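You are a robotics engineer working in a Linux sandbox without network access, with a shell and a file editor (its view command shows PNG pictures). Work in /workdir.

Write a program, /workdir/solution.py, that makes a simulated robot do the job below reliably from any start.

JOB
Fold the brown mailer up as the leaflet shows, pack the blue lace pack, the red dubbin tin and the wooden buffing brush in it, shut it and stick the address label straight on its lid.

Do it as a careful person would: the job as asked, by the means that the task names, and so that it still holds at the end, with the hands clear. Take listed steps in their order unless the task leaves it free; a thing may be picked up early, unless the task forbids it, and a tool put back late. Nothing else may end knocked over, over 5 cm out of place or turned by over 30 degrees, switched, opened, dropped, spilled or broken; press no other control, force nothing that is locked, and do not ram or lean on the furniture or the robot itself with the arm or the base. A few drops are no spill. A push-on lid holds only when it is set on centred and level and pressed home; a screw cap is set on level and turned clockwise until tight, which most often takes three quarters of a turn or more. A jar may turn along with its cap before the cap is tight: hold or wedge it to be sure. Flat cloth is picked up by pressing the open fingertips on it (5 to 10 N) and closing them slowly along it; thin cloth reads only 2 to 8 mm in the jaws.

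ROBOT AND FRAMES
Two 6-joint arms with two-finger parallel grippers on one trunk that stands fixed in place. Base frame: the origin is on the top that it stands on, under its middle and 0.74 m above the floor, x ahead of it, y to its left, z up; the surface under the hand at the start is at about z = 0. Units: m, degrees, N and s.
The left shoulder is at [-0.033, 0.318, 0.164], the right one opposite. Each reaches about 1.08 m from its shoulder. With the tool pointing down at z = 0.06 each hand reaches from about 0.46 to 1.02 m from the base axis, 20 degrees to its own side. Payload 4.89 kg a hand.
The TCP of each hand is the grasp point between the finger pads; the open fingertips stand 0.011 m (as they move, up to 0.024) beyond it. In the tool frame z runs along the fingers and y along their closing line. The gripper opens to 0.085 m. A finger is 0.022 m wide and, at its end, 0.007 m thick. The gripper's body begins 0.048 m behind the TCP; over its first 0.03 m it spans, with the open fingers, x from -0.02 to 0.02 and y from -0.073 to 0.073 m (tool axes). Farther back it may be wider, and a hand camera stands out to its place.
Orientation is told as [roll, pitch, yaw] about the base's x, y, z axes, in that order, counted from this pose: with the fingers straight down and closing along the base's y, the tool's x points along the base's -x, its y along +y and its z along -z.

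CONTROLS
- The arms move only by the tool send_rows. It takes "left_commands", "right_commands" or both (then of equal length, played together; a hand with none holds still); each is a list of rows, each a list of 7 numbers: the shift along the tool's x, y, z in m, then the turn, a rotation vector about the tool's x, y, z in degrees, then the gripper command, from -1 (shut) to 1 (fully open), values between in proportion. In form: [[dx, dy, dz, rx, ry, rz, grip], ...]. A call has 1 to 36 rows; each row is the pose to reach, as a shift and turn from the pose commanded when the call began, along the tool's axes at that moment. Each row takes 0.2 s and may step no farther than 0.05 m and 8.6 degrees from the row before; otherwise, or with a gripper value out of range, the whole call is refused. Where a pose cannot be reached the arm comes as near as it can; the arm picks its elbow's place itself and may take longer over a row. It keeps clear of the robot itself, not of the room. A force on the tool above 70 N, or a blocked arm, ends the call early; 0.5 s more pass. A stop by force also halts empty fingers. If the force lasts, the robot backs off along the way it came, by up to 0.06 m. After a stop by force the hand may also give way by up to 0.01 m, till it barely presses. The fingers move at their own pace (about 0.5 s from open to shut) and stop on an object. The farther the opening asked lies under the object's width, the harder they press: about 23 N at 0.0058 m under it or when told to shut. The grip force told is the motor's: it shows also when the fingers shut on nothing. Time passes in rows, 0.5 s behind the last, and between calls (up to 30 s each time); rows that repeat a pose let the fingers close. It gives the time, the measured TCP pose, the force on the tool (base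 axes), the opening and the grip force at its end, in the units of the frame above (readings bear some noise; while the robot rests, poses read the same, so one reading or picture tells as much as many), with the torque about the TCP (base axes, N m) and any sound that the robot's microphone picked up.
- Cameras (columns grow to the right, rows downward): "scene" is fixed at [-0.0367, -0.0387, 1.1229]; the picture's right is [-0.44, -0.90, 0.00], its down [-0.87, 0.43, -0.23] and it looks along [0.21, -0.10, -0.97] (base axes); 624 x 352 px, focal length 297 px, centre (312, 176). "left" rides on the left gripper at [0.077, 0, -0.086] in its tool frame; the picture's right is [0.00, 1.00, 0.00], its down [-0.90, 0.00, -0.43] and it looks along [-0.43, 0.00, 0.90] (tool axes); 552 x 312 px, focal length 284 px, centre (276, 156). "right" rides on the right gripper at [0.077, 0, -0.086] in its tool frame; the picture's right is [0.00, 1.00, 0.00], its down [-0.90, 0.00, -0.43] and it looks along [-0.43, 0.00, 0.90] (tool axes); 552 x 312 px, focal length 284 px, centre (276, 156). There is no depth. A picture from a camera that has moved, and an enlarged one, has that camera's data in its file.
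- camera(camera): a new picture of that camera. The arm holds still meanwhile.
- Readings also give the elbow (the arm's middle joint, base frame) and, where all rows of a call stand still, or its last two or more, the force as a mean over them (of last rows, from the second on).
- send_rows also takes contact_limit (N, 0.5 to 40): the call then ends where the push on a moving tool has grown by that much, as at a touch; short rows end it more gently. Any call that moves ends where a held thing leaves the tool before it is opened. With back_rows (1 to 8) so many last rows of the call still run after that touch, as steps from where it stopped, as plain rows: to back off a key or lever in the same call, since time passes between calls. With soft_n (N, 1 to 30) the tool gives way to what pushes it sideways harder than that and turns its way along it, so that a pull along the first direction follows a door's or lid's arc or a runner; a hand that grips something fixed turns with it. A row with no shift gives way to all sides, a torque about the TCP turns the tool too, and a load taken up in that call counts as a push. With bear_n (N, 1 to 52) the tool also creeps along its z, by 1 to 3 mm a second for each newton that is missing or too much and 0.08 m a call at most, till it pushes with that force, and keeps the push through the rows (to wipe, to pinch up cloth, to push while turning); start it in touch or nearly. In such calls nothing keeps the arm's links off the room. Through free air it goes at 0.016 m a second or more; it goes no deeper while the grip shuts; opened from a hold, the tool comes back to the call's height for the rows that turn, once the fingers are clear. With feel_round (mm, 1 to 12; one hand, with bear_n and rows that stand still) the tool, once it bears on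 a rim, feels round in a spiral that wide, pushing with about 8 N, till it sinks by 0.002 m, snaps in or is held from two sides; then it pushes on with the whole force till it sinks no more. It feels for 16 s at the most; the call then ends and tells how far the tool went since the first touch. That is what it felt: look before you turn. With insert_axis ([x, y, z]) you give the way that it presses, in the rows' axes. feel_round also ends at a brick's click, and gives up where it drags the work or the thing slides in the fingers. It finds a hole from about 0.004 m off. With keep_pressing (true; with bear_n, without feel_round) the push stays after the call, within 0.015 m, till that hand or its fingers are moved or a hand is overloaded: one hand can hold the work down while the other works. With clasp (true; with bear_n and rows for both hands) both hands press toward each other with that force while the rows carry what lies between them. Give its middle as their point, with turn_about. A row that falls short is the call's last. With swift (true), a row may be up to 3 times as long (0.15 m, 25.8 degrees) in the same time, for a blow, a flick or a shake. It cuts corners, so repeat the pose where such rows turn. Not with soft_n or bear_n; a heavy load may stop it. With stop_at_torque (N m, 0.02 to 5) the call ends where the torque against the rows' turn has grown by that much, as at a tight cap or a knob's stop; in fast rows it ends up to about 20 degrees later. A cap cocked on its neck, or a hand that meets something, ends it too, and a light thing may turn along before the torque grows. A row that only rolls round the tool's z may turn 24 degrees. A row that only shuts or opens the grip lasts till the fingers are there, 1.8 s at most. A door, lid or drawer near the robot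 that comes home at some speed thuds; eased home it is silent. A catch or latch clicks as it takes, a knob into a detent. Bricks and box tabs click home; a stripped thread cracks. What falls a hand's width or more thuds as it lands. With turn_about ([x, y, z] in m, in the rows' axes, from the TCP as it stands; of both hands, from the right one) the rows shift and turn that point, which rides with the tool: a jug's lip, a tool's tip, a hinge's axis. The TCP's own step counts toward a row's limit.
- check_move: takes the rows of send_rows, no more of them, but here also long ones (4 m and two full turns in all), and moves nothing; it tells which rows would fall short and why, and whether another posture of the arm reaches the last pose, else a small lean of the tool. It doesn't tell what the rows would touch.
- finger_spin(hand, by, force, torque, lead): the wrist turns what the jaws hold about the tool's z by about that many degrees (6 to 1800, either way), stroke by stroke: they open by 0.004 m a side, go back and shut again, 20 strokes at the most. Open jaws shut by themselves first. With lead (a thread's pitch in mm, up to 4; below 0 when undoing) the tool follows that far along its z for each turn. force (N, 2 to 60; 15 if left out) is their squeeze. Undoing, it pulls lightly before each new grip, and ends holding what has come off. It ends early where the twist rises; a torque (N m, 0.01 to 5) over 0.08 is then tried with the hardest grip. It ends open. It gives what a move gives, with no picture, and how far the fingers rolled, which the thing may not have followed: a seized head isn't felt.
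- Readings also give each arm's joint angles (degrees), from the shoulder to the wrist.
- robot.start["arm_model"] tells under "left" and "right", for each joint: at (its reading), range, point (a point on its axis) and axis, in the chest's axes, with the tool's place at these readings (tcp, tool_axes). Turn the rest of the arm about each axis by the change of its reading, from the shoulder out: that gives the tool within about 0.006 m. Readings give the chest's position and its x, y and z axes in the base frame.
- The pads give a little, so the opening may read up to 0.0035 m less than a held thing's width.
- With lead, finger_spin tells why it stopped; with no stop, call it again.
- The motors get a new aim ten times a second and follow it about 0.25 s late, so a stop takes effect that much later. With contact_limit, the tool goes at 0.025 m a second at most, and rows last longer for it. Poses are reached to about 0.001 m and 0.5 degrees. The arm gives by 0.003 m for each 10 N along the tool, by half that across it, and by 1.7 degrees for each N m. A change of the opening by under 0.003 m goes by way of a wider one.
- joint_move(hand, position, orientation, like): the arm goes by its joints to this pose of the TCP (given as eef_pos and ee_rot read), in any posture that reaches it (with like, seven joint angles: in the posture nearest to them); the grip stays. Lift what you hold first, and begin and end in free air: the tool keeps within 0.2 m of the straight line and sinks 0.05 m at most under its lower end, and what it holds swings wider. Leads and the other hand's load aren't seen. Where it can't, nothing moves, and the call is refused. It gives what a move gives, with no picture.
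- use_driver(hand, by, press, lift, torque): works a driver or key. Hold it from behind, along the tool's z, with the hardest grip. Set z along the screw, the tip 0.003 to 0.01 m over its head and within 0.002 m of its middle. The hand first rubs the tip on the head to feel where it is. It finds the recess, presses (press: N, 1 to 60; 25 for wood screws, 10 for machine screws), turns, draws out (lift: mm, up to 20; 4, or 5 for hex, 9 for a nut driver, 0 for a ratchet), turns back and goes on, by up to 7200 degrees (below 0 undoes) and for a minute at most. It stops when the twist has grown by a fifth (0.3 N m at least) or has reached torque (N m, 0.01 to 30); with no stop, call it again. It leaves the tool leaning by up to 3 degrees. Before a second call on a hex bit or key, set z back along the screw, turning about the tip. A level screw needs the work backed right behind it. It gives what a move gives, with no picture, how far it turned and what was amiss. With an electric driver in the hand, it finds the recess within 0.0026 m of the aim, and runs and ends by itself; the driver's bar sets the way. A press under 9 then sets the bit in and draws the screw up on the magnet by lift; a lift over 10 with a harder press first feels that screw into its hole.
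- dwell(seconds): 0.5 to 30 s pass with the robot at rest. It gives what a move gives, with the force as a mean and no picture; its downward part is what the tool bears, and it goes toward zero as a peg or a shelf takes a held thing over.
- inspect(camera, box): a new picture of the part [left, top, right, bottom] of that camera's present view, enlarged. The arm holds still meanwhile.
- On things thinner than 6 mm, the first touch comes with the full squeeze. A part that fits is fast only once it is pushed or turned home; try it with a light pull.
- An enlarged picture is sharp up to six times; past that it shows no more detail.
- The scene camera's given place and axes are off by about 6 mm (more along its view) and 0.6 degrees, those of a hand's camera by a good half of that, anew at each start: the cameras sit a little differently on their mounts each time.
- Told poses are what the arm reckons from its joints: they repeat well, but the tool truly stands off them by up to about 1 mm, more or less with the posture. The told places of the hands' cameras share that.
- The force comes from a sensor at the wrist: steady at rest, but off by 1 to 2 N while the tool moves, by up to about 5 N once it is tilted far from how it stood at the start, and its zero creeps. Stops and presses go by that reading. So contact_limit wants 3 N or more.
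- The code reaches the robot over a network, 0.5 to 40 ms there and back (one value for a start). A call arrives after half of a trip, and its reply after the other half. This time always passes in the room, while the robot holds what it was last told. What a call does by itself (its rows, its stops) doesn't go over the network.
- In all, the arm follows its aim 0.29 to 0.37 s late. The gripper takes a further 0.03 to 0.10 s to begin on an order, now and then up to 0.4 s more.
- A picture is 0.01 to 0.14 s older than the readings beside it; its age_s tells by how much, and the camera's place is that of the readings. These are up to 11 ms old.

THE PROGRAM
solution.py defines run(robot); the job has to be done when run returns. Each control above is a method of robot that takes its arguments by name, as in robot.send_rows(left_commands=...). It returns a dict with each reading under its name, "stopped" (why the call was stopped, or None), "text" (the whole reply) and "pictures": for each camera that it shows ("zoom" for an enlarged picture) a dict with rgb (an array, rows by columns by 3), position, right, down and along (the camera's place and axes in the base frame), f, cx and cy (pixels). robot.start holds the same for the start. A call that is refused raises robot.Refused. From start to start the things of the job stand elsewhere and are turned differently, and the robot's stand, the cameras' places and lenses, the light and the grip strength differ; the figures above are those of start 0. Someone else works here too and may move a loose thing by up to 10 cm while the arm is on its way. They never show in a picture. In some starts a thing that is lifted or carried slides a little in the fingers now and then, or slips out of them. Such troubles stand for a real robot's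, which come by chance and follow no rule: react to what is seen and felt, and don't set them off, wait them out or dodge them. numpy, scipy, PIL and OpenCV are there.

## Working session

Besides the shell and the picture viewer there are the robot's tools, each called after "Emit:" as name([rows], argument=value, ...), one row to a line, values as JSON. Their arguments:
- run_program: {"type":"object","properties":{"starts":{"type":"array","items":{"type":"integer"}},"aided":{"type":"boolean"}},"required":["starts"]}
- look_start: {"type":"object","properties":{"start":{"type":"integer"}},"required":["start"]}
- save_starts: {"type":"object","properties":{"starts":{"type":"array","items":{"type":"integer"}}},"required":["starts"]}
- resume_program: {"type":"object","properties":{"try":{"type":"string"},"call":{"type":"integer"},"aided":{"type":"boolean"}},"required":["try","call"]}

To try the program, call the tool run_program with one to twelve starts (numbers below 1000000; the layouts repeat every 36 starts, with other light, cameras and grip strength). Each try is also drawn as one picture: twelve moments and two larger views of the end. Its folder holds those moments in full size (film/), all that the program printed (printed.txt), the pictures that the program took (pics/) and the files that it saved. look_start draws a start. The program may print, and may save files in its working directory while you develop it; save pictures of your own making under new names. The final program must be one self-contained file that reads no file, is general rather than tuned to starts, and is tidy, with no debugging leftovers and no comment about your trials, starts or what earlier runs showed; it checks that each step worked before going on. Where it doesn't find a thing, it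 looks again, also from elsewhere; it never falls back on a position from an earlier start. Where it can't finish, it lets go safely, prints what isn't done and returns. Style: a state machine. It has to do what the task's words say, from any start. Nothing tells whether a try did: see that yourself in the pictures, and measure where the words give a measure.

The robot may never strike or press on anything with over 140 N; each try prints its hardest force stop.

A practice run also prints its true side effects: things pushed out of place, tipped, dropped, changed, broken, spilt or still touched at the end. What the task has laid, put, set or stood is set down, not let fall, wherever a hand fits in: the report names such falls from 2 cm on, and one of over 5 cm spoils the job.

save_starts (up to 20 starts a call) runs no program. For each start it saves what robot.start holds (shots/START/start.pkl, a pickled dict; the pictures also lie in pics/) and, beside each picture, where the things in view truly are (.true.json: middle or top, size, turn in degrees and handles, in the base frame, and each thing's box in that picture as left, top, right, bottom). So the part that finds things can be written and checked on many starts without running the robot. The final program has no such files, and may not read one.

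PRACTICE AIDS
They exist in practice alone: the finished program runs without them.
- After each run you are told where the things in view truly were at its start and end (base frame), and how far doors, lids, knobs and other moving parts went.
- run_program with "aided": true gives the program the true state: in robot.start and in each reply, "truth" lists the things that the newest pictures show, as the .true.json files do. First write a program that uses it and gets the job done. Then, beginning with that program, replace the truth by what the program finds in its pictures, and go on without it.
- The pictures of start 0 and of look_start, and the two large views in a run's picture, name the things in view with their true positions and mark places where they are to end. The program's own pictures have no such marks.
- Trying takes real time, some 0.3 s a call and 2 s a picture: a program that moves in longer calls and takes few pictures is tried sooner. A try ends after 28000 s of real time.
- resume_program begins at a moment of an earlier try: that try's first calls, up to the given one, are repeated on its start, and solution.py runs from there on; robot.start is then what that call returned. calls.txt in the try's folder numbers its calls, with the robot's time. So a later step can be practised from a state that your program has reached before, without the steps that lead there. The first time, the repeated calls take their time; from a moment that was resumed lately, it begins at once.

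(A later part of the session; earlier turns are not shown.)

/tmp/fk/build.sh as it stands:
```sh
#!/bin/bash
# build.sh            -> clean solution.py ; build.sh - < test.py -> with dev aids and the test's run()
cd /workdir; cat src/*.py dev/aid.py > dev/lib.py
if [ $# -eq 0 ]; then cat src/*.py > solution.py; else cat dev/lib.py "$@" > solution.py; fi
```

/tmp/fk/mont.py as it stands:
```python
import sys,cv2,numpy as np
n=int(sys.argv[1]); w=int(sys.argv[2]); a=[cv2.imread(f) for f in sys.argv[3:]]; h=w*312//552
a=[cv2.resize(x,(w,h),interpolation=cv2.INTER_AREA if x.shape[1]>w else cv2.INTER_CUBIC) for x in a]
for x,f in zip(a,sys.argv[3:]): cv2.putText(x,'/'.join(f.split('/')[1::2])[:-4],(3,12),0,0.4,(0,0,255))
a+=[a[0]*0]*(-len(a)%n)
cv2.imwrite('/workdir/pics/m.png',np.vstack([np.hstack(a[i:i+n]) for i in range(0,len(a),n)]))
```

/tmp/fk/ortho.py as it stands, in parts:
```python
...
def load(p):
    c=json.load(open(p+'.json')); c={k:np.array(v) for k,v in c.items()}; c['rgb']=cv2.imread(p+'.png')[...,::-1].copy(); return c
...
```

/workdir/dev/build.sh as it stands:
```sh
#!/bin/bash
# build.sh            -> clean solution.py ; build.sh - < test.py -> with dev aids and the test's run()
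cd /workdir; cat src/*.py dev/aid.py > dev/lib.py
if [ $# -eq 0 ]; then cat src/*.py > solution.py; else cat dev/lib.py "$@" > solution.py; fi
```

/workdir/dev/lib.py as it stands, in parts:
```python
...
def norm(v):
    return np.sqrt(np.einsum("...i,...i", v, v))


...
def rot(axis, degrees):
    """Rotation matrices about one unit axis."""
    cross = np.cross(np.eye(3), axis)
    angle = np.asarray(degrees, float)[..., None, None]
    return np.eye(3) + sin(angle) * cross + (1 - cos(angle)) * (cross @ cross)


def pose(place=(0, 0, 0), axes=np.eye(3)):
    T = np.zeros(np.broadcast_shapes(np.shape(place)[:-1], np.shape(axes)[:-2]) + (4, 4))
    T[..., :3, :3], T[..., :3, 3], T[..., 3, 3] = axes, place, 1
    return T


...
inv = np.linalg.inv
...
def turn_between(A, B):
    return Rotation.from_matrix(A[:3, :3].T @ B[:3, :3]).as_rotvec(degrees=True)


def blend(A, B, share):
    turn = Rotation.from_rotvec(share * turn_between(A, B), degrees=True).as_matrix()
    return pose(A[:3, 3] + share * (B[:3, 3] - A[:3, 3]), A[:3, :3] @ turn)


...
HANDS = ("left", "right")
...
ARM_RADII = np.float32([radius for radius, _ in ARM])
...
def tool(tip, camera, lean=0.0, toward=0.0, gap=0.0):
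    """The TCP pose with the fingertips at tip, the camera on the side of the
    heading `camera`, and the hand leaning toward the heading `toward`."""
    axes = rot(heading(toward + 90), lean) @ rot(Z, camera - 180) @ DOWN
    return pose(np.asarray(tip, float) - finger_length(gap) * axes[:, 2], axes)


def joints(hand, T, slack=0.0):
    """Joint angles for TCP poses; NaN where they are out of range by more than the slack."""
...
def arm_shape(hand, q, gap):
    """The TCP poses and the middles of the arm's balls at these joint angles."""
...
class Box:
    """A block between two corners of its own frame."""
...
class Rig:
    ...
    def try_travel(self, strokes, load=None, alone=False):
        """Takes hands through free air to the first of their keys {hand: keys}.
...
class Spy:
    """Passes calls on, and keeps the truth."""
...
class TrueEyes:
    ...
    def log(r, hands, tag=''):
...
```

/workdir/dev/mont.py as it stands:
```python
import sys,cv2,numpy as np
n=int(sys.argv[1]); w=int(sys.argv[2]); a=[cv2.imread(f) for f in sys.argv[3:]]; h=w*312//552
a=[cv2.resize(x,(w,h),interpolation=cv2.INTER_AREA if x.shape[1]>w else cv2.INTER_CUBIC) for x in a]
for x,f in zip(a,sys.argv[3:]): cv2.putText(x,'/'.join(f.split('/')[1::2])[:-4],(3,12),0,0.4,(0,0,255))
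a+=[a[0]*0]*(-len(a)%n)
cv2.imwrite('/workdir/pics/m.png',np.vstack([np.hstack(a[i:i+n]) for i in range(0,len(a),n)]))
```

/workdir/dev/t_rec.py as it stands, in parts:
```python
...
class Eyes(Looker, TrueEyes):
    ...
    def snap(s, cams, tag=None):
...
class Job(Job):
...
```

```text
truly, at the end (base frame, m): brown mailer middle [-0.002, -0.199, 0.002], turned -108.0 degrees; blue lace pack middle [0.161, -0.599, 0.018], turned -95.0 degrees; brown mailer inside top [0.002, -0.2, 0.003], turned -108.0 degrees; red dubbin tin middle [0.251, -0.606, 0.018], turned -99.0 degrees; wooden buffing brush middle [0.341, -0.603, 0.019], turned -88.0 degrees; address label middle [0.065, 0.129, 0.075], turned -69.0 degrees; goods board middle [0.251, -0.601, 0.005], turned -91.0 degrees
truly, parts that move: brown mailer left lid wing turns from 90 (shut) to 0 (open) degrees: 0 at the start, 0 to 0 on the way, 0 at the end; brown mailer lid turns from 90 (shut) to 0 (open) degrees: -0 at the start, -0 to -0 on the way, -0 at the end; brown mailer left back ear turns from 90 (shut) to 0 (open) degrees: 0 at the start, 0 to 0 on the way, 0 at the end; brown mailer left inner wall turns from 90 (shut) to 0 (open) degrees: 0 at the start, 0 to 0 on the way, 0 at the end; brown mailer left wall top turns from 90 (shut) to 0 (open) degrees: 0 at the start, 0 to 0 on the way, 0 at the end

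FAIL #6 the arm stopped: stopped in row 6 (left hand): the arm was blocked; the commanded pose is now the measured one survey/survey/see/go_and_see/try_travel/follow/move/send

start 23: the program ran to its end; ended at 363 s after 189 calls; force stops 0; side effects: none; picture: runs/071_start23/film.png
truly, at the start (base frame, m): brown mailer middle [0.07, -0.22, 0.002], turned -87.0 degrees; blue lace pack middle [0.324, -0.642, 0.018], turned -27.0 degrees; brown mailer inside top [0.074, -0.22, 0.003], turned -87.0 degrees; red dubbin tin middle [0.364, -0.561, 0.018], turned -31.0 degrees; wooden buffing brush middle [0.395, -0.476, 0.019], turned -20.0 degrees; address label middle [0.133, 0.189, 0.075], turned -122.0 degrees; mailer leaflet middle [0.549, -0.17, 0.133], turned -83.0 degrees; brown mailer tuck flap middle [0.356, -0.205, 0.002], turned to -0.0 degrees (shut 90.0, open 0.0); brown mailer left lid wing middle [0.257, -0.089, 0.002], turned to 0.0 degrees (shut 90.0, open 0.0); brown mailer lid middle [0.263, -0.21, 0.002], turned to -0.0 degrees (shut 90.0, open 0.0); goods board middle [0.359, -0.559, 0.005], turned -23.0 degrees; brown mailer left back ear middle [0.16, -0.089, 0.002], turned to 0.0 degrees (shut 90.0, open 0.0); label feeder middle [0.164, 0.169, 0.038], turned -122.0 degrees
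truly, at the end (base frame, m): brown mailer middle [0.394, 0.342, 0.002], turned 80.0 degrees; blue lace pack middle [0.333, -0.644, 0.018], turned -36.0 degrees; brown mailer inside top [0.39, 0.342, 0.003], turned 80.0 degrees; red dubbin tin middle [0.384, -0.57, 0.018], turned -40.0 degrees; wooden buffing brush middle [0.425, -0.49, 0.019], turned -28.0 degrees; address label middle [0.133, 0.189, 0.075], turned -122.0 degrees; brown mailer front wall middle [0.456, 0.331, 0.04], turned to 84.3 degrees (shut 90.0, open 0.0); brown mailer left front ear middle [0.44, 0.206, 0.038], turned to -11.6 degrees (shut 90.0, open 0.0); brown mailer lid middle [0.31, 0.356, 0.133], turned to 6.7 degrees (shut 90.0, open 0.0); brown mailer back wall middle [0.327, 0.353, 0.039], turned to 75.9 degrees (shut 90.0, open 0.0); brown mailer left outer wall middle [0.37, 0.202, 0.002], turned to 0.1 degrees (shut 90.0, open 0.0); brown mailer left lid wing middle [0.285, 0.238, 0.132], turned to -9.2 degrees (shut 90.0, open 0.0); brown mailer right front ear middle [0.482, 0.454, 0.038], turned to -11.6 degrees (shut 90.0, open 0.0); brown mailer left back ear middle [0.297, 0.231, 0.035], turned to -19.7 degrees (shut 90.0, open 0.0); brown mailer left wall top middle [0.363, 0.16, 0.002], turned to 0.0 degrees (shut 90.0, open 0.0); brown mailer tuck flap middle [0.298, 0.358, 0.225], turned to -0.3 degrees (shut 90.0, open 0.0)
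truly, parts that move: brown mailer tuck flap turns from 90 (shut) to 0 (open) degrees: -0 at the start, -8.5 to 4.8 on the way, -0.3 at the end; brown mailer left lid wing turns from 90 (shut) to 0 (open) degrees: 0 at the start, -15.1 to 0.4 on the way, -9.2 at the end; brown mailer lid turns from 90 (shut) to 0 (open) degrees: -0 at the start, -0 to 21.1 on the way, 6.7 at the end; brown mailer left back ear turns from 90 (shut) to 0 (open) degrees: 0 at the start, -19.8 to 0.4 on the way, -19.7 at the end; brown mailer left inner wall turns from 90 (shut) to 0 (open) degrees: 0 at the start, 0 to 0.2 on the way, -0 at the end; brown mailer left wall top turns from 90 (shut) to 0 (open) degrees: 0 at the start, -0.1 to 0 on the way, 0 at the end; brown mailer back wall turns from 90 (shut) to 0 (open) degrees: -0 at the start, -0 to 153.7 on the way, 75.9 at the end; brown mailer right outer wall turns from 90 (shut) to 0 (open) degrees: -0 at the start, -0 to 0.4 on the way, 0.1 at the end
  off [-146.   42.  -67.] run  off [-39.  40. -33.] run  off [ 3. -1. -9.] run #92 t186 front wall @[ 255 -202   66] fw=84 lfe=-12 rfe=-12
  off [ -1. -13.   9.] verify #126 t247 lift lid @[ 307 -226   87] bw=38 llw=-11 l=8
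  off [-19.  -6.   2.] run #155 t302 back wall @[ 333 -125   90] bw=87 fw=68 rbe=-20
  off [-14.  -6.   2.] run  off [-17.  -3.   0.] run
FAIL #186 the arm stopped: stopped in row 24 (left hand): the arm was blocked (hand on something outside); the commanded pose is now the measured one side/begin/arrive/travel/try_travel/follow/move/send

start 27: the program ran to its end; ended at 822 s after 432 calls; force stops 0; side effects: none; picture: runs/071_start27/film.png
truly, at the start (base frame, m): brown mailer middle [0.266, -0.34, 0.002], turned 131.0 degrees; blue lace pack middle [0.336, -0.682, 0.018], turned 90.0 degrees; brown mailer inside top [0.263, -0.342, 0.003], turned 131.0 degrees; red dubbin tin middle [0.246, -0.683, 0.018], turned 86.0 degrees; wooden buffing brush middle [0.156, -0.695, 0.019], turned 97.0 degrees; address label middle [0.074, 0.103, 0.075], turned -86.0 degrees; goods board middle [0.246, -0.688, 0.005], turned 94.0 degrees; brown mailer right front ear middle [0.256, -0.181, 0.002], turned to -0.0 degrees (shut 90.0, open 0.0); mailer leaflet middle [0.593, -0.295, 0.133], turned -95.0 degrees; brown mailer front wall middle [0.339, -0.276, 0.002], turned to 0.0 degrees (shut 90.0, open 0.0); brown mailer right outer wall middle [0.173, -0.233, 0.002], turned to -0.0 degrees (shut 90.0, open 0.0); label feeder middle [0.111, 0.106, 0.038], turned -86.0 degrees; brown mailer right wall top middle [0.145, -0.201, 0.002], turned to 0.0 degrees (shut 90.0, open 0.0); brown mailer right inner wall middle [0.118, -0.17, 0.002], turned to 0.0 degrees (shut 90.0, open 0.0); brown mailer left lid wing middle [0.2, -0.558, 0.002], turned to 0.0 degrees (shut 90.0, open 0.0)
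truly, at the end (base frame, m): red dubbin tin middle [0.341, -0.57, 0.009], turned 156.0 degrees; address label middle [0.339, 0.091, 0.078], turned -85.0 degrees; brown mailer lid middle [0.333, 0.107, 0.076], turned to 92.1 degrees (shut 90.0, open 0.0); brown mailer left wall top middle [0.325, 0.207, 0.079], turned to 77.4 degrees (shut 90.0, open 0.0); brown mailer right wall top middle [0.339, 0.007, 0.079], turned to 85.9 degrees (shut 90.0, open 0.0); brown mailer back wall middle [0.391, 0.111, 0.04], turned to 90.2 degrees (shut 90.0, open 0.0); brown mailer tuck flap middle [0.276, 0.103, 0.039], turned to 87.4 degrees (shut 90.0, open 0.0); brown mailer front wall middle [0.269, 0.102, 0.04], turned to 83.9 degrees (shut 90.0, open 0.0); brown mailer right lid wing middle [0.342, 0.015, 0.047], turned to 89.3 degrees (shut 90.0, open 0.0); brown mailer left lid wing middle [0.328, 0.199, 0.047], turned to 89.6 degrees (shut 90.0, open 0.0); brown mailer left inner wall middle [0.325, 0.203, 0.042], turned to 101.9 degrees (shut 90.0, open 0.0); brown mailer right inner wall middle [0.339, 0.011, 0.041], turned to 93.5 degrees (shut 90.0, open 0.0); brown mailer right outer wall middle [0.34, 0.003, 0.04], turned to 89.7 degrees (shut 90.0, open 0.0); brown mailer left outer wall middle [0.325, 0.21, 0.04], turned to 89.8 degrees (shut 90.0, open 0.0); brown mailer right front ear middle [0.303, 0.004, 0.041], turned to 89.5 degrees (shut 90.0, open 0.0); brown mailer left front ear middle [0.289, 0.204, 0.041], turned to 89.5 degrees (shut 90.0, open 0.0)
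truly, parts that move: brown mailer right front ear turns from 90 (shut) to 0 (open) degrees: -0 at the start, -27.9 to 90 on the way, 89.5 at the end; brown mailer front wall turns from 90 (shut) to 0 (open) degrees: 0 at the start, 0 to 147.3 on the way, 83.9 at the end; brown mailer right outer wall turns from 90 (shut) to 0 (open) degrees: -0 at the start, -0 to 90.3 on the way, 89.7 at the end; brown mailer right wall top turns from 90 (shut) to 0 (open) degrees: 0 at the start, -0.7 to 87.5 on the way, 85.9 at the end; brown mailer right inner wall turns from 90 (shut) to 0 (open) degrees: 0 at the start, 0 to 101 on the way, 93.5 at the end; brown mailer left lid wing turns from 90 (shut) to 0 (open) degrees: 0 at the start, 0 to 155.6 on the way, 89.6 at the end; brown mailer right back ear turns from 90 (shut) to 0 (open) degrees: 0 at the start, -38.4 to 89.5 on the way, 89.5 at the end; brown mailer back wall turns from 90 (shut) to 0 (open) degrees: -0 at the start, -0.1 to 151.2 on the way, 90.2 at the end
  off [-77.  15.  35.] run  off [-48.  52.  22.] run  off [-30.  52.  16.] run  off [-22.  37.   9.] run #96 t189 front wall @[ 258 -253   80] fw=85 lfe=-12 rfe=-12
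  off [ -1. -18.  13.] verify #130 t245 lift lid @[ 396 -197   93] bw=39
  off [ 1. -7.  1.] verify #147 t279 back wall @[ 403 -196   94] bw=84 fw=78 lbe=-38 rbe=-15
 #193 t369 side @[405 362 -86] fw=90 lbe=90 lfe=90 liw=100 low=90 lwt=79
 #219 t424 side @[367 482 -74] rbe=86 rfe=87
 #247 t464 side @[369 484 -74] riw=93 row=90 rwt=86
 #273 t516 pack @[450 405 -50] [-56.   0. -90.] t0
 #288 t547 pack @[450 405 -50] [ 677. -710. -154.] t0
 #304 t581 pack @[450 405 -50] [-3.  5. 90.] t0
 #321 t641 wing @[451 405 -50] bw=91 llw=90
 #347 t690 wing @[333 106 -86] rlw=89
 #373 t739 shut @[334 107 -86] fw=84 l=91 tf=89
 #396 t776 label @[332 107 -86] [16.  5.  1.] t2
 #430 t821 smooth @[332 107 -86] [16.  6.  1.] t2

start 28: the program ran to its end; ended at 313 s after 161 calls; force stops 0; side effects: kit box front is still touched; kit box right front ear is still touched; picture: runs/071_start28/film.png
truly, at the start (base frame, m): brown mailer middle [0.264, -0.175, 0.002], turned 120.0 degrees; brown mailer inside top [0.261, -0.177, 0.003], turned 120.0 degrees; red dubbin tin middle [0.208, -0.655, 0.018], turned -83.0 degrees; wooden buffing brush middle [0.294, -0.627, 0.019], turned -72.0 degrees; address label middle [0.105, 0.16, 0.075], turned -76.0 degrees; mailer leaflet middle [0.561, -0.169, 0.133], turned -89.0 degrees; goods board middle [0.207, -0.651, 0.005], turned -75.0 degrees; brown mailer front wall middle [0.348, -0.126, 0.002], turned to 0.0 degrees (shut 90.0, open 0.0); brown mailer left front ear middle [0.411, -0.236, 0.002], turned to -0.0 degrees (shut 90.0, open 0.0); brown mailer right front ear middle [0.284, -0.018, 0.002], turned to -0.0 degrees (shut 90.0, open 0.0)
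truly, at the end (base frame, m): brown mailer middle [0.398, 0.158, 0.002], turned 81.0 degrees; blue lace pack middle [0.12, -0.674, 0.018], turned -79.0 degrees; brown mailer inside top [0.395, 0.159, 0.003], turned 81.0 degrees; red dubbin tin middle [0.208, -0.655, 0.018], turned -83.0 degrees; wooden buffing brush middle [0.294, -0.627, 0.019], turned -72.0 degrees; address label middle [0.105, 0.16, 0.075], turned -76.0 degrees; brown mailer right front ear middle [0.458, 0.225, 0.039], turned to 155.1 degrees (shut 90.0, open 0.0); brown mailer front wall middle [0.457, 0.149, 0.04], turned to 89.9 degrees (shut 90.0, open 0.0); brown mailer right outer wall middle [0.421, 0.298, 0.002], turned to 0.1 degrees (shut 90.0, open 0.0); brown mailer left front ear middle [0.442, 0.024, 0.039], turned to -11.9 degrees (shut 90.0, open 0.0); brown mailer back wall middle [0.329, 0.169, 0.039], turned to 73.7 degrees (shut 90.0, open 0.0); brown mailer left outer wall middle [0.376, 0.018, 0.002], turned to 0.0 degrees (shut 90.0, open 0.0); brown mailer right inner wall middle [0.434, 0.38, 0.002], turned to 0.2 degrees (shut 90.0, open 0.0); brown mailer left back ear middle [0.302, 0.047, 0.035], turned to -17.6 degrees (shut 90.0, open 0.0); brown mailer left wall top middle [0.369, -0.023, 0.002], turned to -0.2 degrees (shut 90.0, open 0.0); brown mailer left inner wall middle [0.363, -0.064, 0.002], turned to 0.2 degrees (shut 90.0, open 0.0)
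truly, parts that move: brown mailer front wall turns from 90 (shut) to 0 (open) degrees: 0 at the start, 0 to 147.3 on the way, 89.9 at the end; brown mailer left front ear turns from 90 (shut) to 0 (open) degrees: -0 at the start, -27.9 to -0 on the way, -11.9 at the end; brown mailer right front ear turns from 90 (shut) to 0 (open) degrees: -0 at the start, -27.9 to 155.1 on the way, 155.1 at the end; brown mailer right inner wall turns from 90 (shut) to 0 (open) degrees: 0 at the start, 0 to 1.2 on the way, 0.2 at the end; brown mailer back wall turns from 90 (shut) to 0 (open) degrees: -0 at the start, -0 to 153.4 on the way, 73.7 at the end; brown mailer lid turns from 90 (shut) to 0 (open) degrees: -0 at the start, -2.1 to 9.8 on the way, -0.4 at the end; brown mailer left lid wing turns from 90 (shut) to 0 (open) degrees: 0 at the start, 0 to 0.1 on the way, 0 at the end; brown mailer left back ear turns from 90 (shut) to 0 (open) degrees: 0 at the start, -46.6 to 0.1 on the way, -17.6 at the end
 #57 t130 front wall @[ 262 -176  122] fw=84 lfe=-12 rfe=-12
 #90 t190 lift lid @[ 301 -138   98] bw=42
 #116 t238 back wall @[ 324 -137   99] bw=85 fw=70 lbe=-19 rbe=-19
  off [-53. -82.  25.] run  off [ -1. -33.   5.] run
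FAIL #158 the arm stopped: row 16 (row 16: joint 6 at its end (1 is at the shoulder); short by 0.004 m and 1.0 degrees) side/play/move/send
```

```bash
cd /workdir && ls runs/071_start29 runs/071_start29/film && tail -8 runs/071_start29/calls.txt | cut -c1-400 && cat runs/071_start4/calls.txt | cut -c1-300; du -sh runs
```

```text
runs/071_start29:
calls.txt
film
film.png
log.pkl
pics
printed.txt
solution.py

runs/071_start29/film:
00_0s.png
01_6s.png
02_22s.png
03_30s.png
04_39s.png
05_46s.png
06_58s.png
07_67s.png
08_73s.png
09_99s.png
10_108s.png
11_108s.png
42 102.1 s send_rows
43 103.8 s send_rows
44 105.4 s send_rows
45 106.6 s send_rows
46 108.4 s send_rows
47 108.4 s camera
48 108.5 s camera
49 108.5 s camera
1 1.8 s send_rows
2 4.9 s send_rows
3 4.9 s camera
4 7.3 s send_rows
5 7.3 s camera
6 9.6 s send_rows
7 9.6 s camera
8 9.7 s camera
9 9.7 s camera
575M	runs
```

View /workdir/runs/071_start4/film.png

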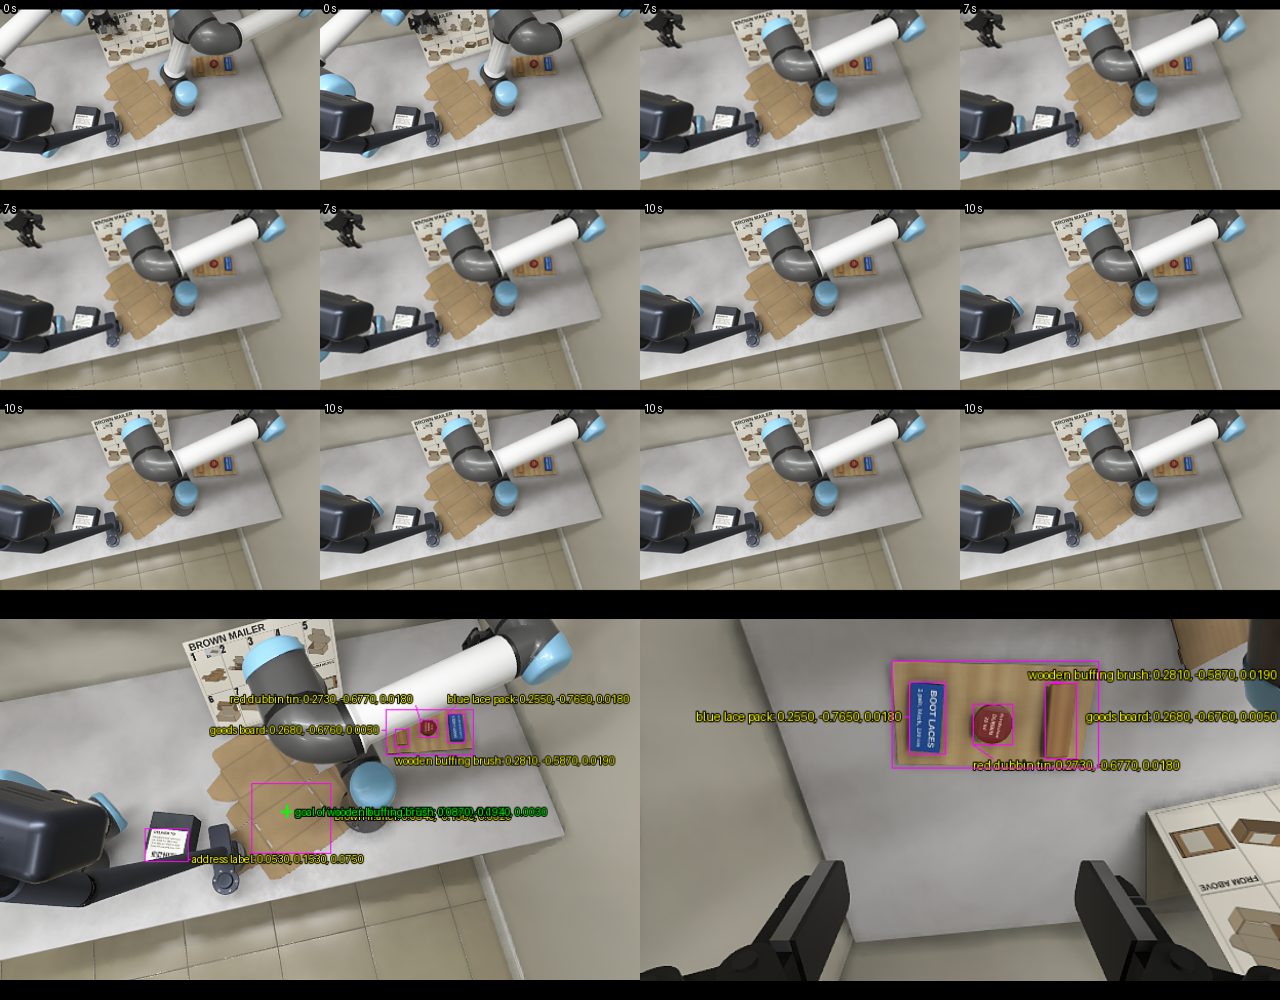

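```bash
cd /workdir/dev && cat > fail.py <<'E'
import sys,pickle
from lib import *
for r in sys.argv[1:]:
    L=pickle.load(open('/workdir/runs/%s/log.pkl'%r,'rb'))
    print(r)
    last=None
    for e in L[-8:]:
        k=str([e['at'][h][:3,3].round() for h in HANDS])
        if k==last: continue
        last=k
        print(' ',e['call'],e['cam'],e['tag'][-30:])
        for h in HANDS:
            q=joints(h,e['at'][h],20); b=arm_shape(h,q,e['gap'][h])[1]
            print('    ',h,e['at'][h][:3,3].round(),q.round(),'g%.0f'%e['gap'][h],'lo',(b-ARM_RADII[:,None]).min(0).round(),'hi',(b+ARM_RADII[:,None]).max(0).round())
E
python fail.py 071_start4 071_start19 071_start23 071_start29; ls ../runs/071_start4/pics | grep png; python mont.py 3 500 $(ls ../runs/071_start4/pics/*left.png | tail -3) $(ls ../runs/071_start19/pics/*left.png | tail -3) $(ls ../runs/071_start23/pics/*.png | tail -3)  $(ls ../runs/071_start29/pics/*.png | tail -3)
```

```text
071_start4
  0 scene start
     left [467. -86. 276.] [39. 20. 76. 97. 90. 39.] g85 lo [ -98. -162.  -22.] hi [533. 486. 620.]
     right [ 350. -900.  336.] [-73.   7.  84.  91.  90. -73.] g85 lo [  -6. -976.  -22.] hi [ 416. -314.  643.]
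  3 left survey
     left [ 70. 159. 405.] [ 43. -40. 107.  66. 102.  83.] g85 lo [-295.  101.  -22.] hi [177. 645. 703.]
     right [ 249. -719.  384.] [-80. -22. 102.  80.  90. -73.] g85 lo [  -6. -795.  -22.] hi [ 315. -182.  688.]
  5 left survey
     left [389. 187. 406.] [  8. -17.  97.  79. 102.  88.] g85 lo [-142.  109.  -22.] hi [465. 486. 704.]
     right [ 249. -719.  384.] [-80. -22. 102.  80.  90. -73.] g85 lo [  -6. -795.  -22.] hi [ 315. -182.  688.]
  7 scene fail
     left [463. 430. 404.] [-29. -18.  97.  80. 102.  93.] g85 lo [-99. 172. -22.] hi [527. 597. 702.]
     right [ 249. -719.  384.] [-80. -22. 102.  80.  90. -73.] g85 lo [  -6. -795.  -22.] hi [ 315. -182.  688.]
071_start19
  0 scene start
     left [466. -88. 259.] [39. 21. 78. 99. 90. 40.] g85 lo [ -98. -164.  -22.] hi [532. 486. 619.]
     right [ 205. -792.  268.] [-88. -15. 115. 100.  90. -88.] g85 lo [  -6. -868.  -22.] hi [ 275. -248.  631.]
  3 left survey
     left [ 71. 159. 406.] [ 43. -39. 107.  66. 102.  82.] g85 lo [-295.  101.  -22.] hi [177. 645. 704.]
     right [ 248. -718.  384.] [-80. -22. 102.  80.  90. -88.] g85 lo [  -6. -794.  -22.] hi [ 314. -181.  688.]
  5 left survey
     left [389. 188. 406.] [  8. -17.  96.  79. 102.  88.] g85 lo [-142.  109.  -22.] hi [465. 486. 704.]
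     right [ 248. -718.  384.] [-80. -22. 102.  80.  90. -88.] g85 lo [  -6. -794.  -22.] hi [ 313. -181.  688.]
  7 scene fail
     left [451. 325. 406.] [-14. -17.  97.  79. 102.  91.] g85 lo [-115.  190.  -22.] hi [524. 536. 704.]
     right [ 248. -718.  384.] [-80. -22. 102.  80.  90. -88.] g85 lo [  -6. -793.  -22.] hi [ 314. -181.  688.]
071_start23
  173 right dule>/run/run/plan/find_mailer
     left [224. 108. 384.] [ 40. -22. 102.  80.  90. -69.] g60 lo [-214.   44.  -22.] hi [293. 563. 688.]
     right [ 318. -286.   69.] [ -3.  -4. 135. 106.  93.   7.] g58 lo [ -26. -488.  -22.] hi [ 472. -205.  645.]
  176 right rag/check_in_place/find_mailer
     left [224. 108. 384.] [ 40. -22. 102.  80.  90. -69.] g60 lo [-214.   44.  -22.] hi [293. 563. 688.]
     right [ 373. -147.  118.] [ 22.  -3. 129. 126.  90. -58.] g58 lo [ -76. -486.  -22.] hi [443. -82. 645.]
  183 right dule>/run/run/plan/find_mailer
     left [224. 108. 384.] [ 40. -22. 102.  80.  90. -69.] g60 lo [-214.   44.  -22.] hi [293. 563. 688.]
     right [451. 273. 117.] [ 51.  46.  59. 105.  90. -29.] g60 lo [-120. -486.  -22.] hi [544. 338. 517.]
  187 scene fail
     left [463. 424. 411.] [-19. -13.  92.  77.  89.  12.] g0 lo [-80. 192. -22.] hi [526. 570. 715.]
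     right [454. 291. 117.] [ 52.  49.  54. 103.  90. 152.] g60 lo [-121. -486.  -22.] hi [548. 391. 502.]
071_start29
  34 right calib
     left [-129.  122.  385.] [100. -22. 102.  80.  90.  -8.] g85 lo [-202.   58.  -22.] hi [126. 659. 689.]
     right [216. 327. 152.] [  72.   39.   67.  110.   78. -109.] g85 lo [-147. -486.  -22.] hi [315. 403. 551.]
  36 right calib
     left [-129.  122.  385.] [100. -22. 102.  80.  90.  -8.] g85 lo [-202.   58.  -22.] hi [126. 659. 689.]
     right [195. 328. 210.] [ 66.  39.  56.  91. 101.  66.] g85 lo [-142. -486.  -22.] hi [382. 404. 550.]
  40 right rag/check_in_place/find_mailer
     left [-129.  122.  385.] [100. -22. 102.  80.  90.  -8.] g85 lo [-202.   58.  -22.] hi [126. 659. 689.]
     right [392. 161.  70.] [  54.   30.  106.  159.   76. -151.] g58 lo [-125. -486.  -22.] hi [441. 220. 590.]
  47 scene fail
     left [-129.  122.  385.] [100. -22. 102.  80.  90.  -8.] g85 lo [-202.   58.  -22.] hi [126. 659. 689.]
     right [314. 147.  25.] [  63.   33.  104.  143.   64. -100.] g58 lo [-139. -486.  -22.] hi [361. 223. 576.]
000_left.png
000_right.png
000_scene.png
003_left.png
006_left.png
008_scene.png
009_left.png
010_right.png
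```

View /workdir/pics/m.png

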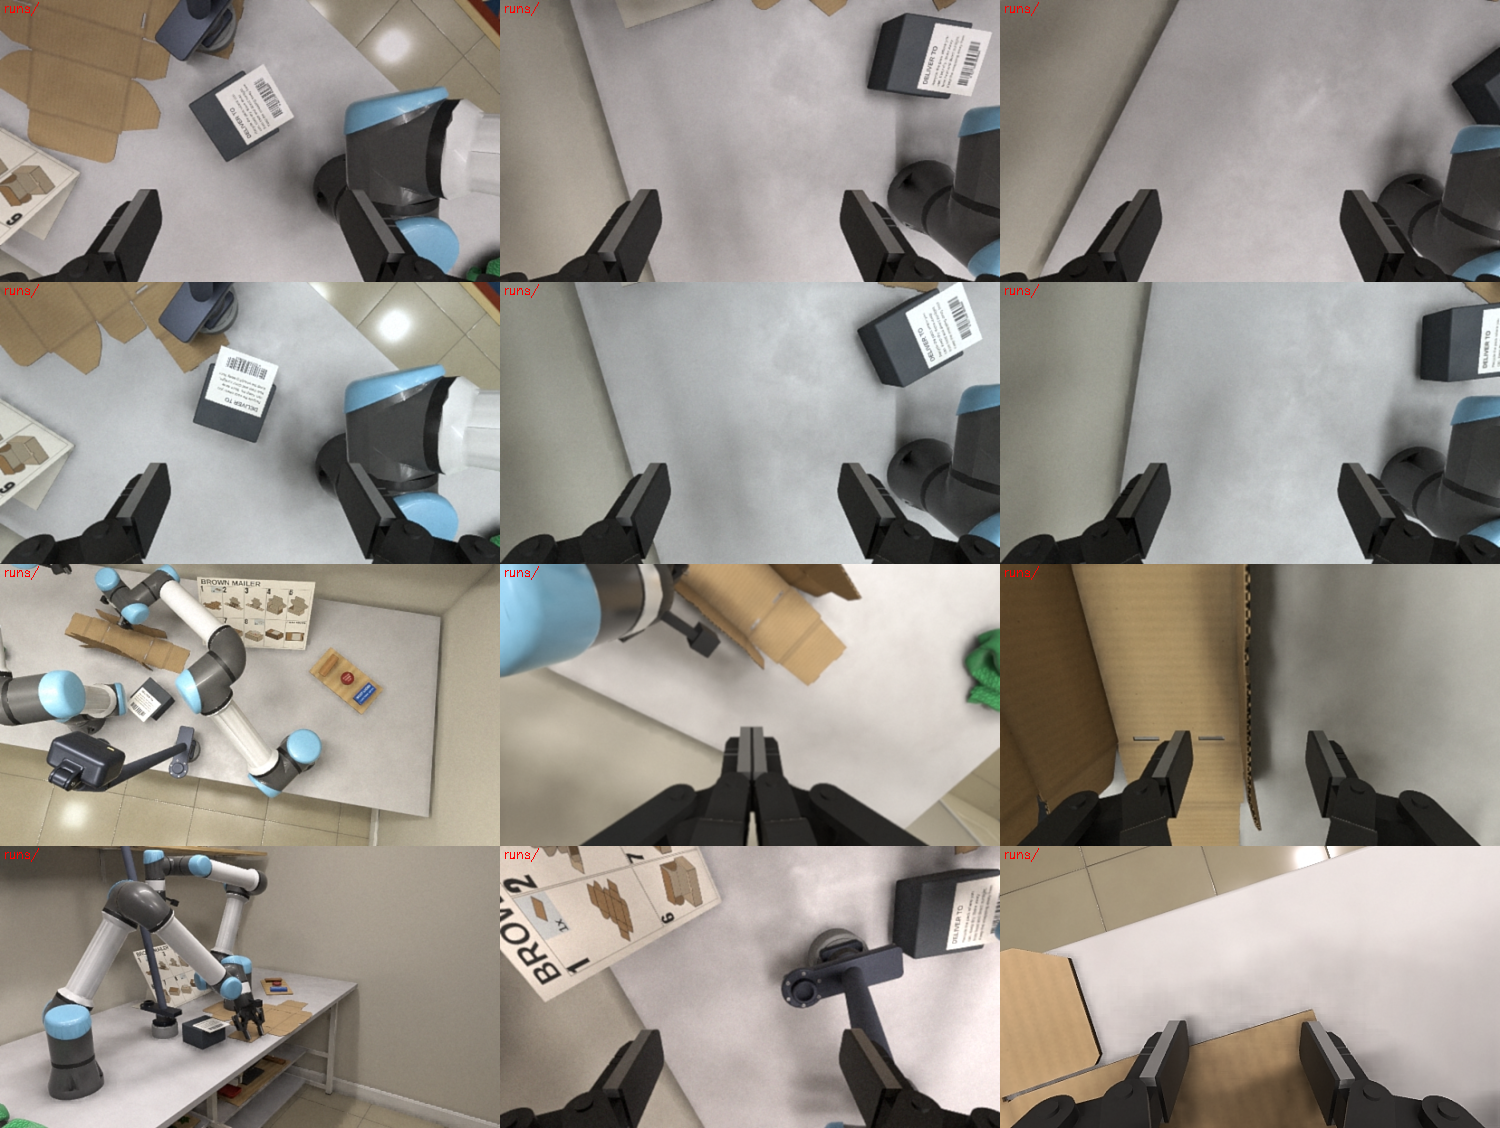

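```bash
cd /workdir/dev && python - <<'E'
import pickle,glob,numpy as np
np.set_printoptions(precision=2,suppress=True)
out=[]
for s in range(77):
    try: st=pickle.load(open('/workdir/shots/%d/start.pkl'%s,'rb'))
    except: continue
    p=st['pictures']['scene']
    top=np.array(p['along'])-np.array(p['down'])*p['cy']/p['f']; top/=np.linalg.norm(top)
    out.append((top[2],s,np.array(p['position']),np.array(p['along'])))
for o in sorted(out,key=lambda o:-o[0])[:14]: print(o)
print(' '.join('/workdir/shots/%d/pics/000_scene.png'%o[1] for o in sorted(out,key=lambda o:-o[0])[:12]),file=open('/tmp/l','w'))
E
python mont.py 3 620 $(cat /tmp/l)
```

```text
(np.float64(0.14764303733259512), 51, array([ 0.75, -0.37,  0.32]), array([-0.55,  0.81, -0.2 ]))
(np.float64(0.11853015719014086), 63, array([0.12, 0.67, 0.37]), array([-0.02, -0.97, -0.23]))
(np.float64(0.1003220871722702), 31, array([ 0.71, -0.78,  0.43]), array([-0.44,  0.87, -0.25]))
(np.float64(0.09805134615753548), 62, array([-0.65, -1.14,  0.38]), array([ 0.79,  0.56, -0.25]))
(np.float64(0.08858937638664023), 60, array([-0.78,  0.62,  0.49]), array([ 0.64, -0.73, -0.26]))
(np.float64(0.0809477358196352), 45, array([ 0.71, -0.78,  0.47]), array([-0.39,  0.88, -0.26]))
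(np.float64(0.06936558598137596), 43, array([ 0.72, -0.42,  0.37]), array([-0.56,  0.78, -0.28]))
(np.float64(0.0577113476481018), 29, array([ 1.04, -1.  ,  0.61]), array([-0.52,  0.8 , -0.29]))
(np.float64(0.0011626573779696529), 52, array([ 0.64, -0.51,  0.43]), array([-0.48,  0.81, -0.34]))
(np.float64(-0.004689790323913228), 15, array([ 1.05, -0.5 ,  0.59]), array([-0.61,  0.71, -0.35]))
(np.float64(-0.006936569427811509), 9, array([ 0.69, -0.41,  0.44]), array([-0.48,  0.81, -0.35]))
(np.float64(-0.024691470772515815), 67, array([ 0.7 , -0.38,  0.42]), array([-0.55,  0.75, -0.37]))
(np.float64(-0.2142672684804642), 2, array([ 1.03, -0.92,  1.07]), array([-0.48,  0.69, -0.54]))
(np.float64(-0.22786466495836627), 40, array([-0.4 ,  0.35,  0.81]), array([ 0.49, -0.57, -0.66]))
```

View /workdir/pics/m.png

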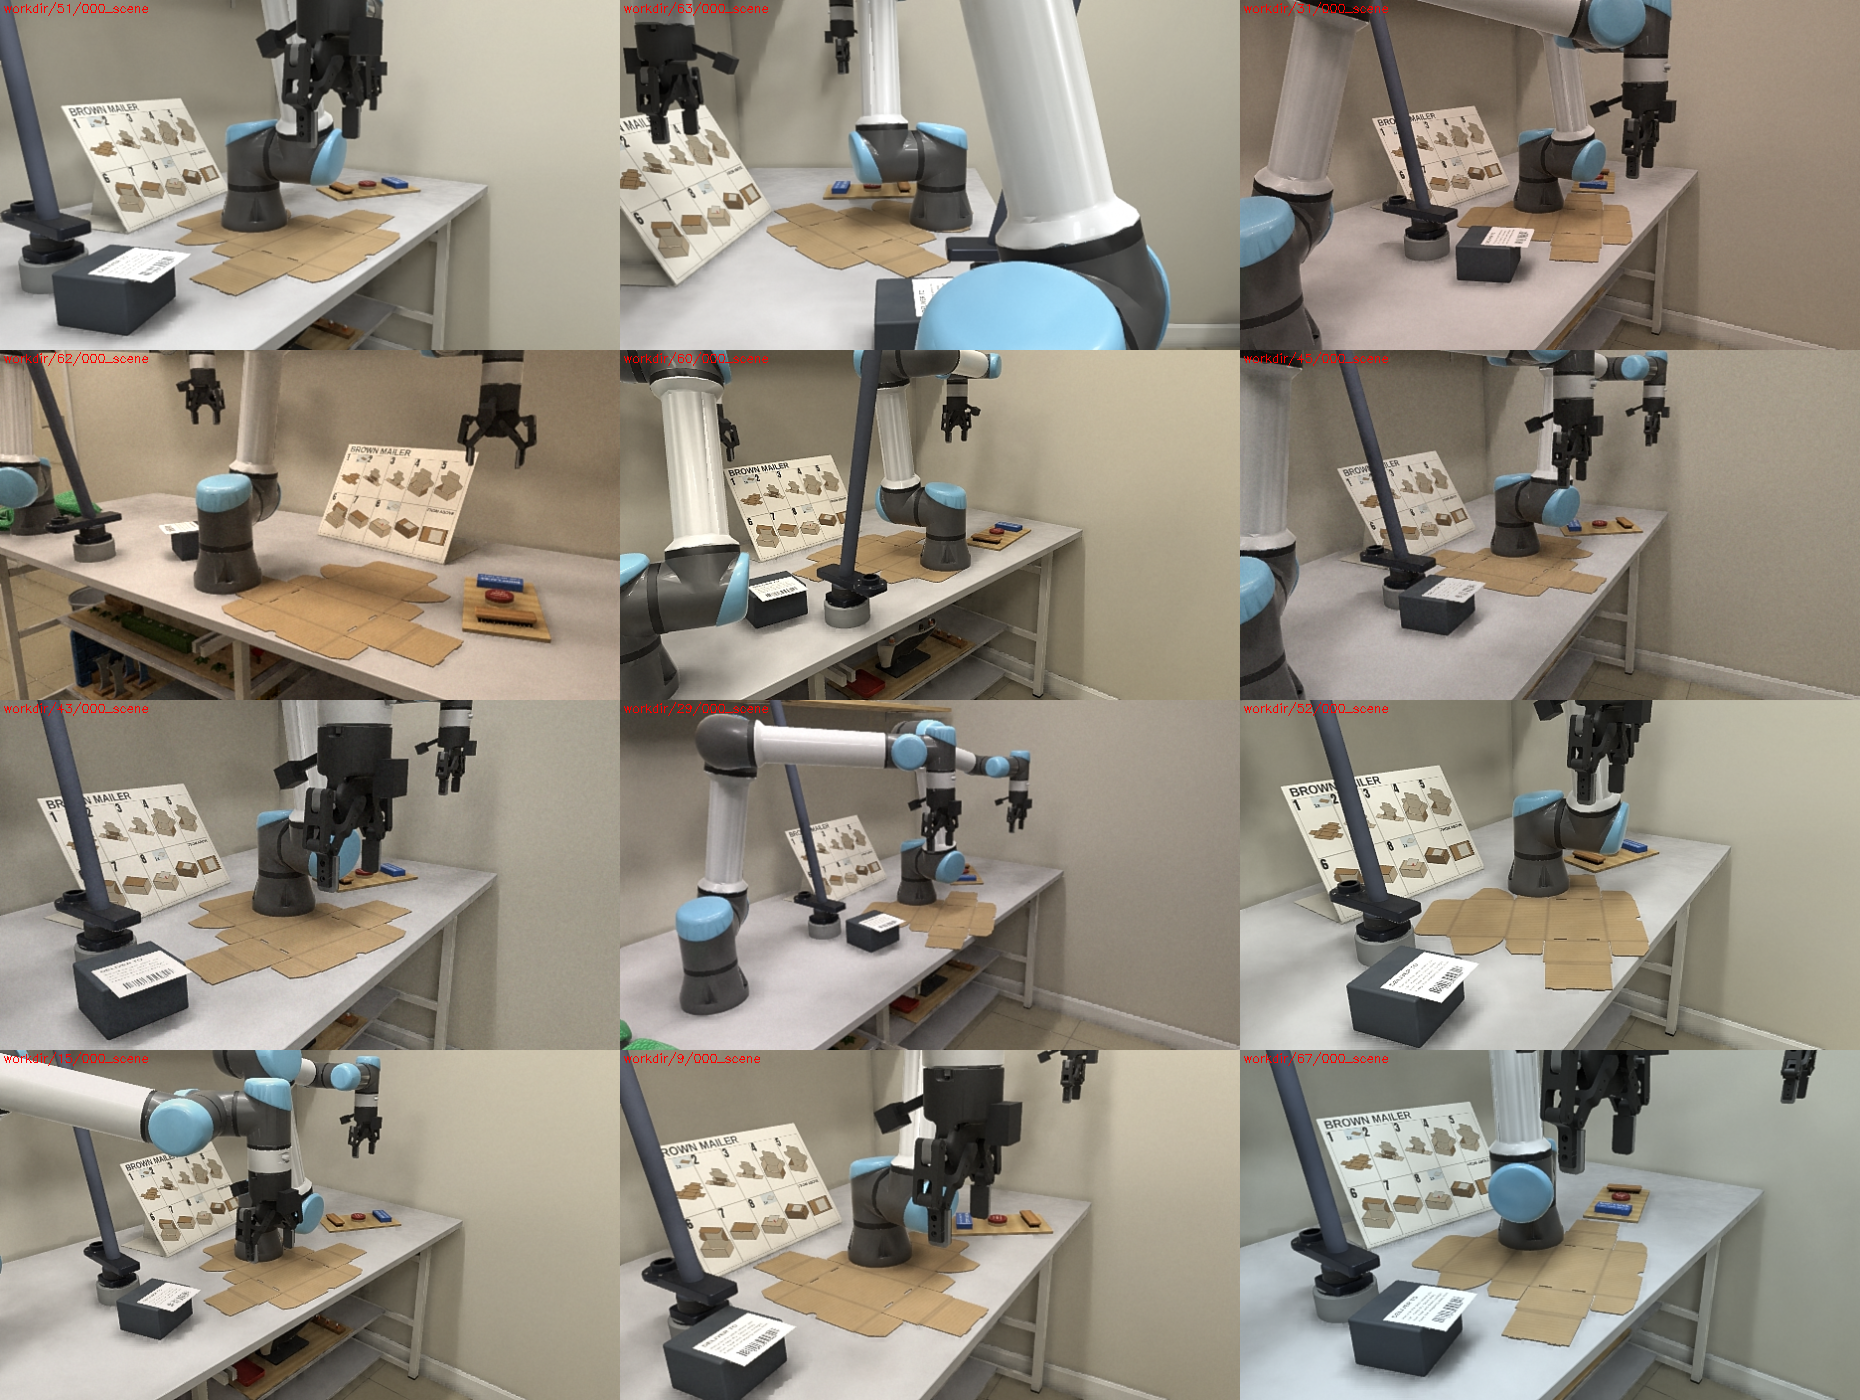

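```bash
cd /workdir && dev/build.sh dev/t_layouts.py dev/t_rec.py - <<'E'
def run(robot):
    j=Job(Spy(robot)); rig=j.rig; e=j.eyes
    j.room.walls[1,0]=420; j.room.headroom=200
    for h,tip,dirs in (('left',(250,300,480),(0,45)),('left',(200,150,560),(0,-40)),('right',(250,-350,480),(0,-45))):
        for d in dirs:
            for cam in (180,0):
                T=tool(tip,d+180+cam,110 if cam else 70,d+180)
                if rig.try_travel({h:[(T,85)]}):
                    e.snap([h],'wall'); print(h,tip,d,cam); break
E
python -c "import solution"
```

```text
(no output)
```

Emit:
run_program(starts=[4], aided=true)

```text
start 4: the program crashed; ended at 5 s after 2 calls; force stops 0; side effects: none; picture: runs/072_start4/film.png
truly, at the start (base frame, m): brown mailer middle [0.084, -0.196, 0.002], turned -66.0 degrees; blue lace pack middle [0.255, -0.765, 0.018], turned -12.0 degrees; brown mailer inside top [0.087, -0.194, 0.003], turned -66.0 degrees; red dubbin tin middle [0.273, -0.677, 0.018], turned -16.0 degrees; wooden buffing brush middle [0.281, -0.587, 0.019], turned -5.0 degrees; address label middle [0.053, 0.153, 0.075], turned -108.0 degrees; mailer leaflet middle [0.516, -0.223, 0.133], turned -83.0 degrees; brown mailer tuck flap middle [0.344, -0.078, 0.002], turned to -0.0 degrees (shut 90.0, open 0.0); brown mailer lid middle [0.26, -0.116, 0.002], turned to -0.0 degrees (shut 90.0, open 0.0); brown mailer right lid wing middle [0.309, -0.227, 0.002], turned to 0.0 degrees (shut 90.0, open 0.0); brown mailer left lid wing middle [0.21, -0.006, 0.002], turned to 0.0 degrees (shut 90.0, open 0.0); brown mailer back wall middle [0.173, -0.156, 0.002], turned to -0.0 degrees (shut 90.0, open 0.0); goods board middle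 [0.268, -0.676, 0.005], turned -8.0 degrees; brown mailer right back ear middle [0.223, -0.271, 0.002], turned to 0.0 degrees (shut 90.0, open 0.0); brown mailer left back ear middle [0.119, -0.041, 0.002], turned to 0.0 degrees (shut 90.0, open 0.0)
truly, at the end (base frame, m): brown mailer middle [0.084, -0.196, 0.002], turned -66.0 degrees; blue lace pack middle [0.255, -0.765, 0.018], turned -12.0 degrees; brown mailer inside top [0.087, -0.194, 0.003], turned -66.0 degrees; red dubbin tin middle [0.273, -0.677, 0.018], turned -16.0 degrees; wooden buffing brush middle [0.281, -0.587, 0.019], turned -5.0 degrees; address label middle [0.053, 0.153, 0.075], turned -108.0 degrees; goods board middle [0.268, -0.676, 0.005], turned -8.0 degrees; label feeder middle [0.088, 0.142, 0.038], turned -108.0 degrees
truly, parts that move: brown mailer tuck flap turns from 90 (shut) to 0 (open) degrees: -0 at the start, -0 to -0 on the way, -0 at the end; brown mailer lid turns from 90 (shut) to 0 (open) degrees: -0 at the start, -0 to -0 on the way, -0 at the end; brown mailer right lid wing turns from 90 (shut) to 0 (open) degrees: 0 at the start, 0 to 0 on the way, 0 at the end; brown mailer left lid wing turns from 90 (shut) to 0 (open) degrees: 0 at the start, 0 to 0 on the way, 0 at the end; brown mailer back wall turns from 90 (shut) to 0 (open) degrees: -0 at the start, -0 to -0 on the way, -0 at the end; brown mailer right back ear turns from 90 (shut) to 0 (open) degrees: 0 at the start, 0 to 0 on the way, 0 at the end; brown mailer left back ear turns from 90 (shut) to 0 (open) degrees: 0 at the start, 0 to 0 on the way, 0 at the end
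Traceback (most recent call last):
  File "solution.py", line 1792, in run
    if rig.try_travel({h:[(T,85)]}):
       ~~~~~~~~~~~~~~^^^^^^^^^^^^^^
  File "solution.py", line 1262, in try_travel
    self.follow(hand, route, gap)
    ~~~~~~~~~~~^^^^^^^^^^^^^^^^^^
  File "solution.py", line 1230, in follow
    self.move({hand: [(poses[k], gap) for k in kept[1:] + [-1]]}, 240)
    ~~~~~~~~~^^^^^^^^^^^^^^^^^^^^^^^^^^^^^^^^^^^^^^^^^^^^^^^^^^^^^^^^^
  File "solution.py", line 1192, in move
    return self.send({hand: keys[1:] + keys[-1:] * settle for hand, keys in rows.items()}, **options)
           ~~~~~~~~~^^^^^^^^^^^^^^^^^^^^^^^^^^^^^^^^^^^^^^^^^^^^^^^^^^^^^^^^^^^^^^^^^^^^^^^^^^^^^^^^^
  File "solution.py", line 1162, in send
    raise Trouble(f"the arm stopped: {stopped}")
<run_path>.Trouble: the arm stopped: row 15 (row 15: the arm would meet the robot's body; short by 0.013 m and 5.0 degrees)
```

```bash
cd /workdir && dev/build.sh dev/t_layouts.py dev/t_rec.py - <<'E'
def run(robot):
    j=Job(Spy(robot)); rig=j.rig; e=j.eyes
    j.room.walls[1,0]=420; j.room.headroom=200
    j.room.blocks['m']=Box(pose((0, 0, 100), rot(Y, -9.6)), (-70, -70, 0), (70, 70, 1000))
    for h,tip,dirs in (('left',(330,330,480),(0,45)),('left',(380,180,560),(0,-40)),('right',(380,-350,480),(0,-45))):
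        for d in dirs:
            for cam in (180,0):
                T=tool(tip,d+180+cam,110 if cam else 70,d+180)
                try:
                    if rig.try_travel({h:[(T,85)]}):
                        e.snap([h],'wall'); print(h,tip,d,cam); break
                except Trouble as t: print(t)
    T=tool((0,0,500),0)
    A=rig.aim['right']
    rows=[[*(inv(A)@blend(A,T,u))[:3,3]/1000,*turn_between(A,blend(A,T,u)),1] for u in np.arange(1,37)/36]
    r=robot.check_move(right_commands=[[float(v) for v in x] for x in rows])
    print({k:v for k,v in r.items() if k not in('truth','pictures')})
E
python -c "import solution"
```

```text
(no output)
```

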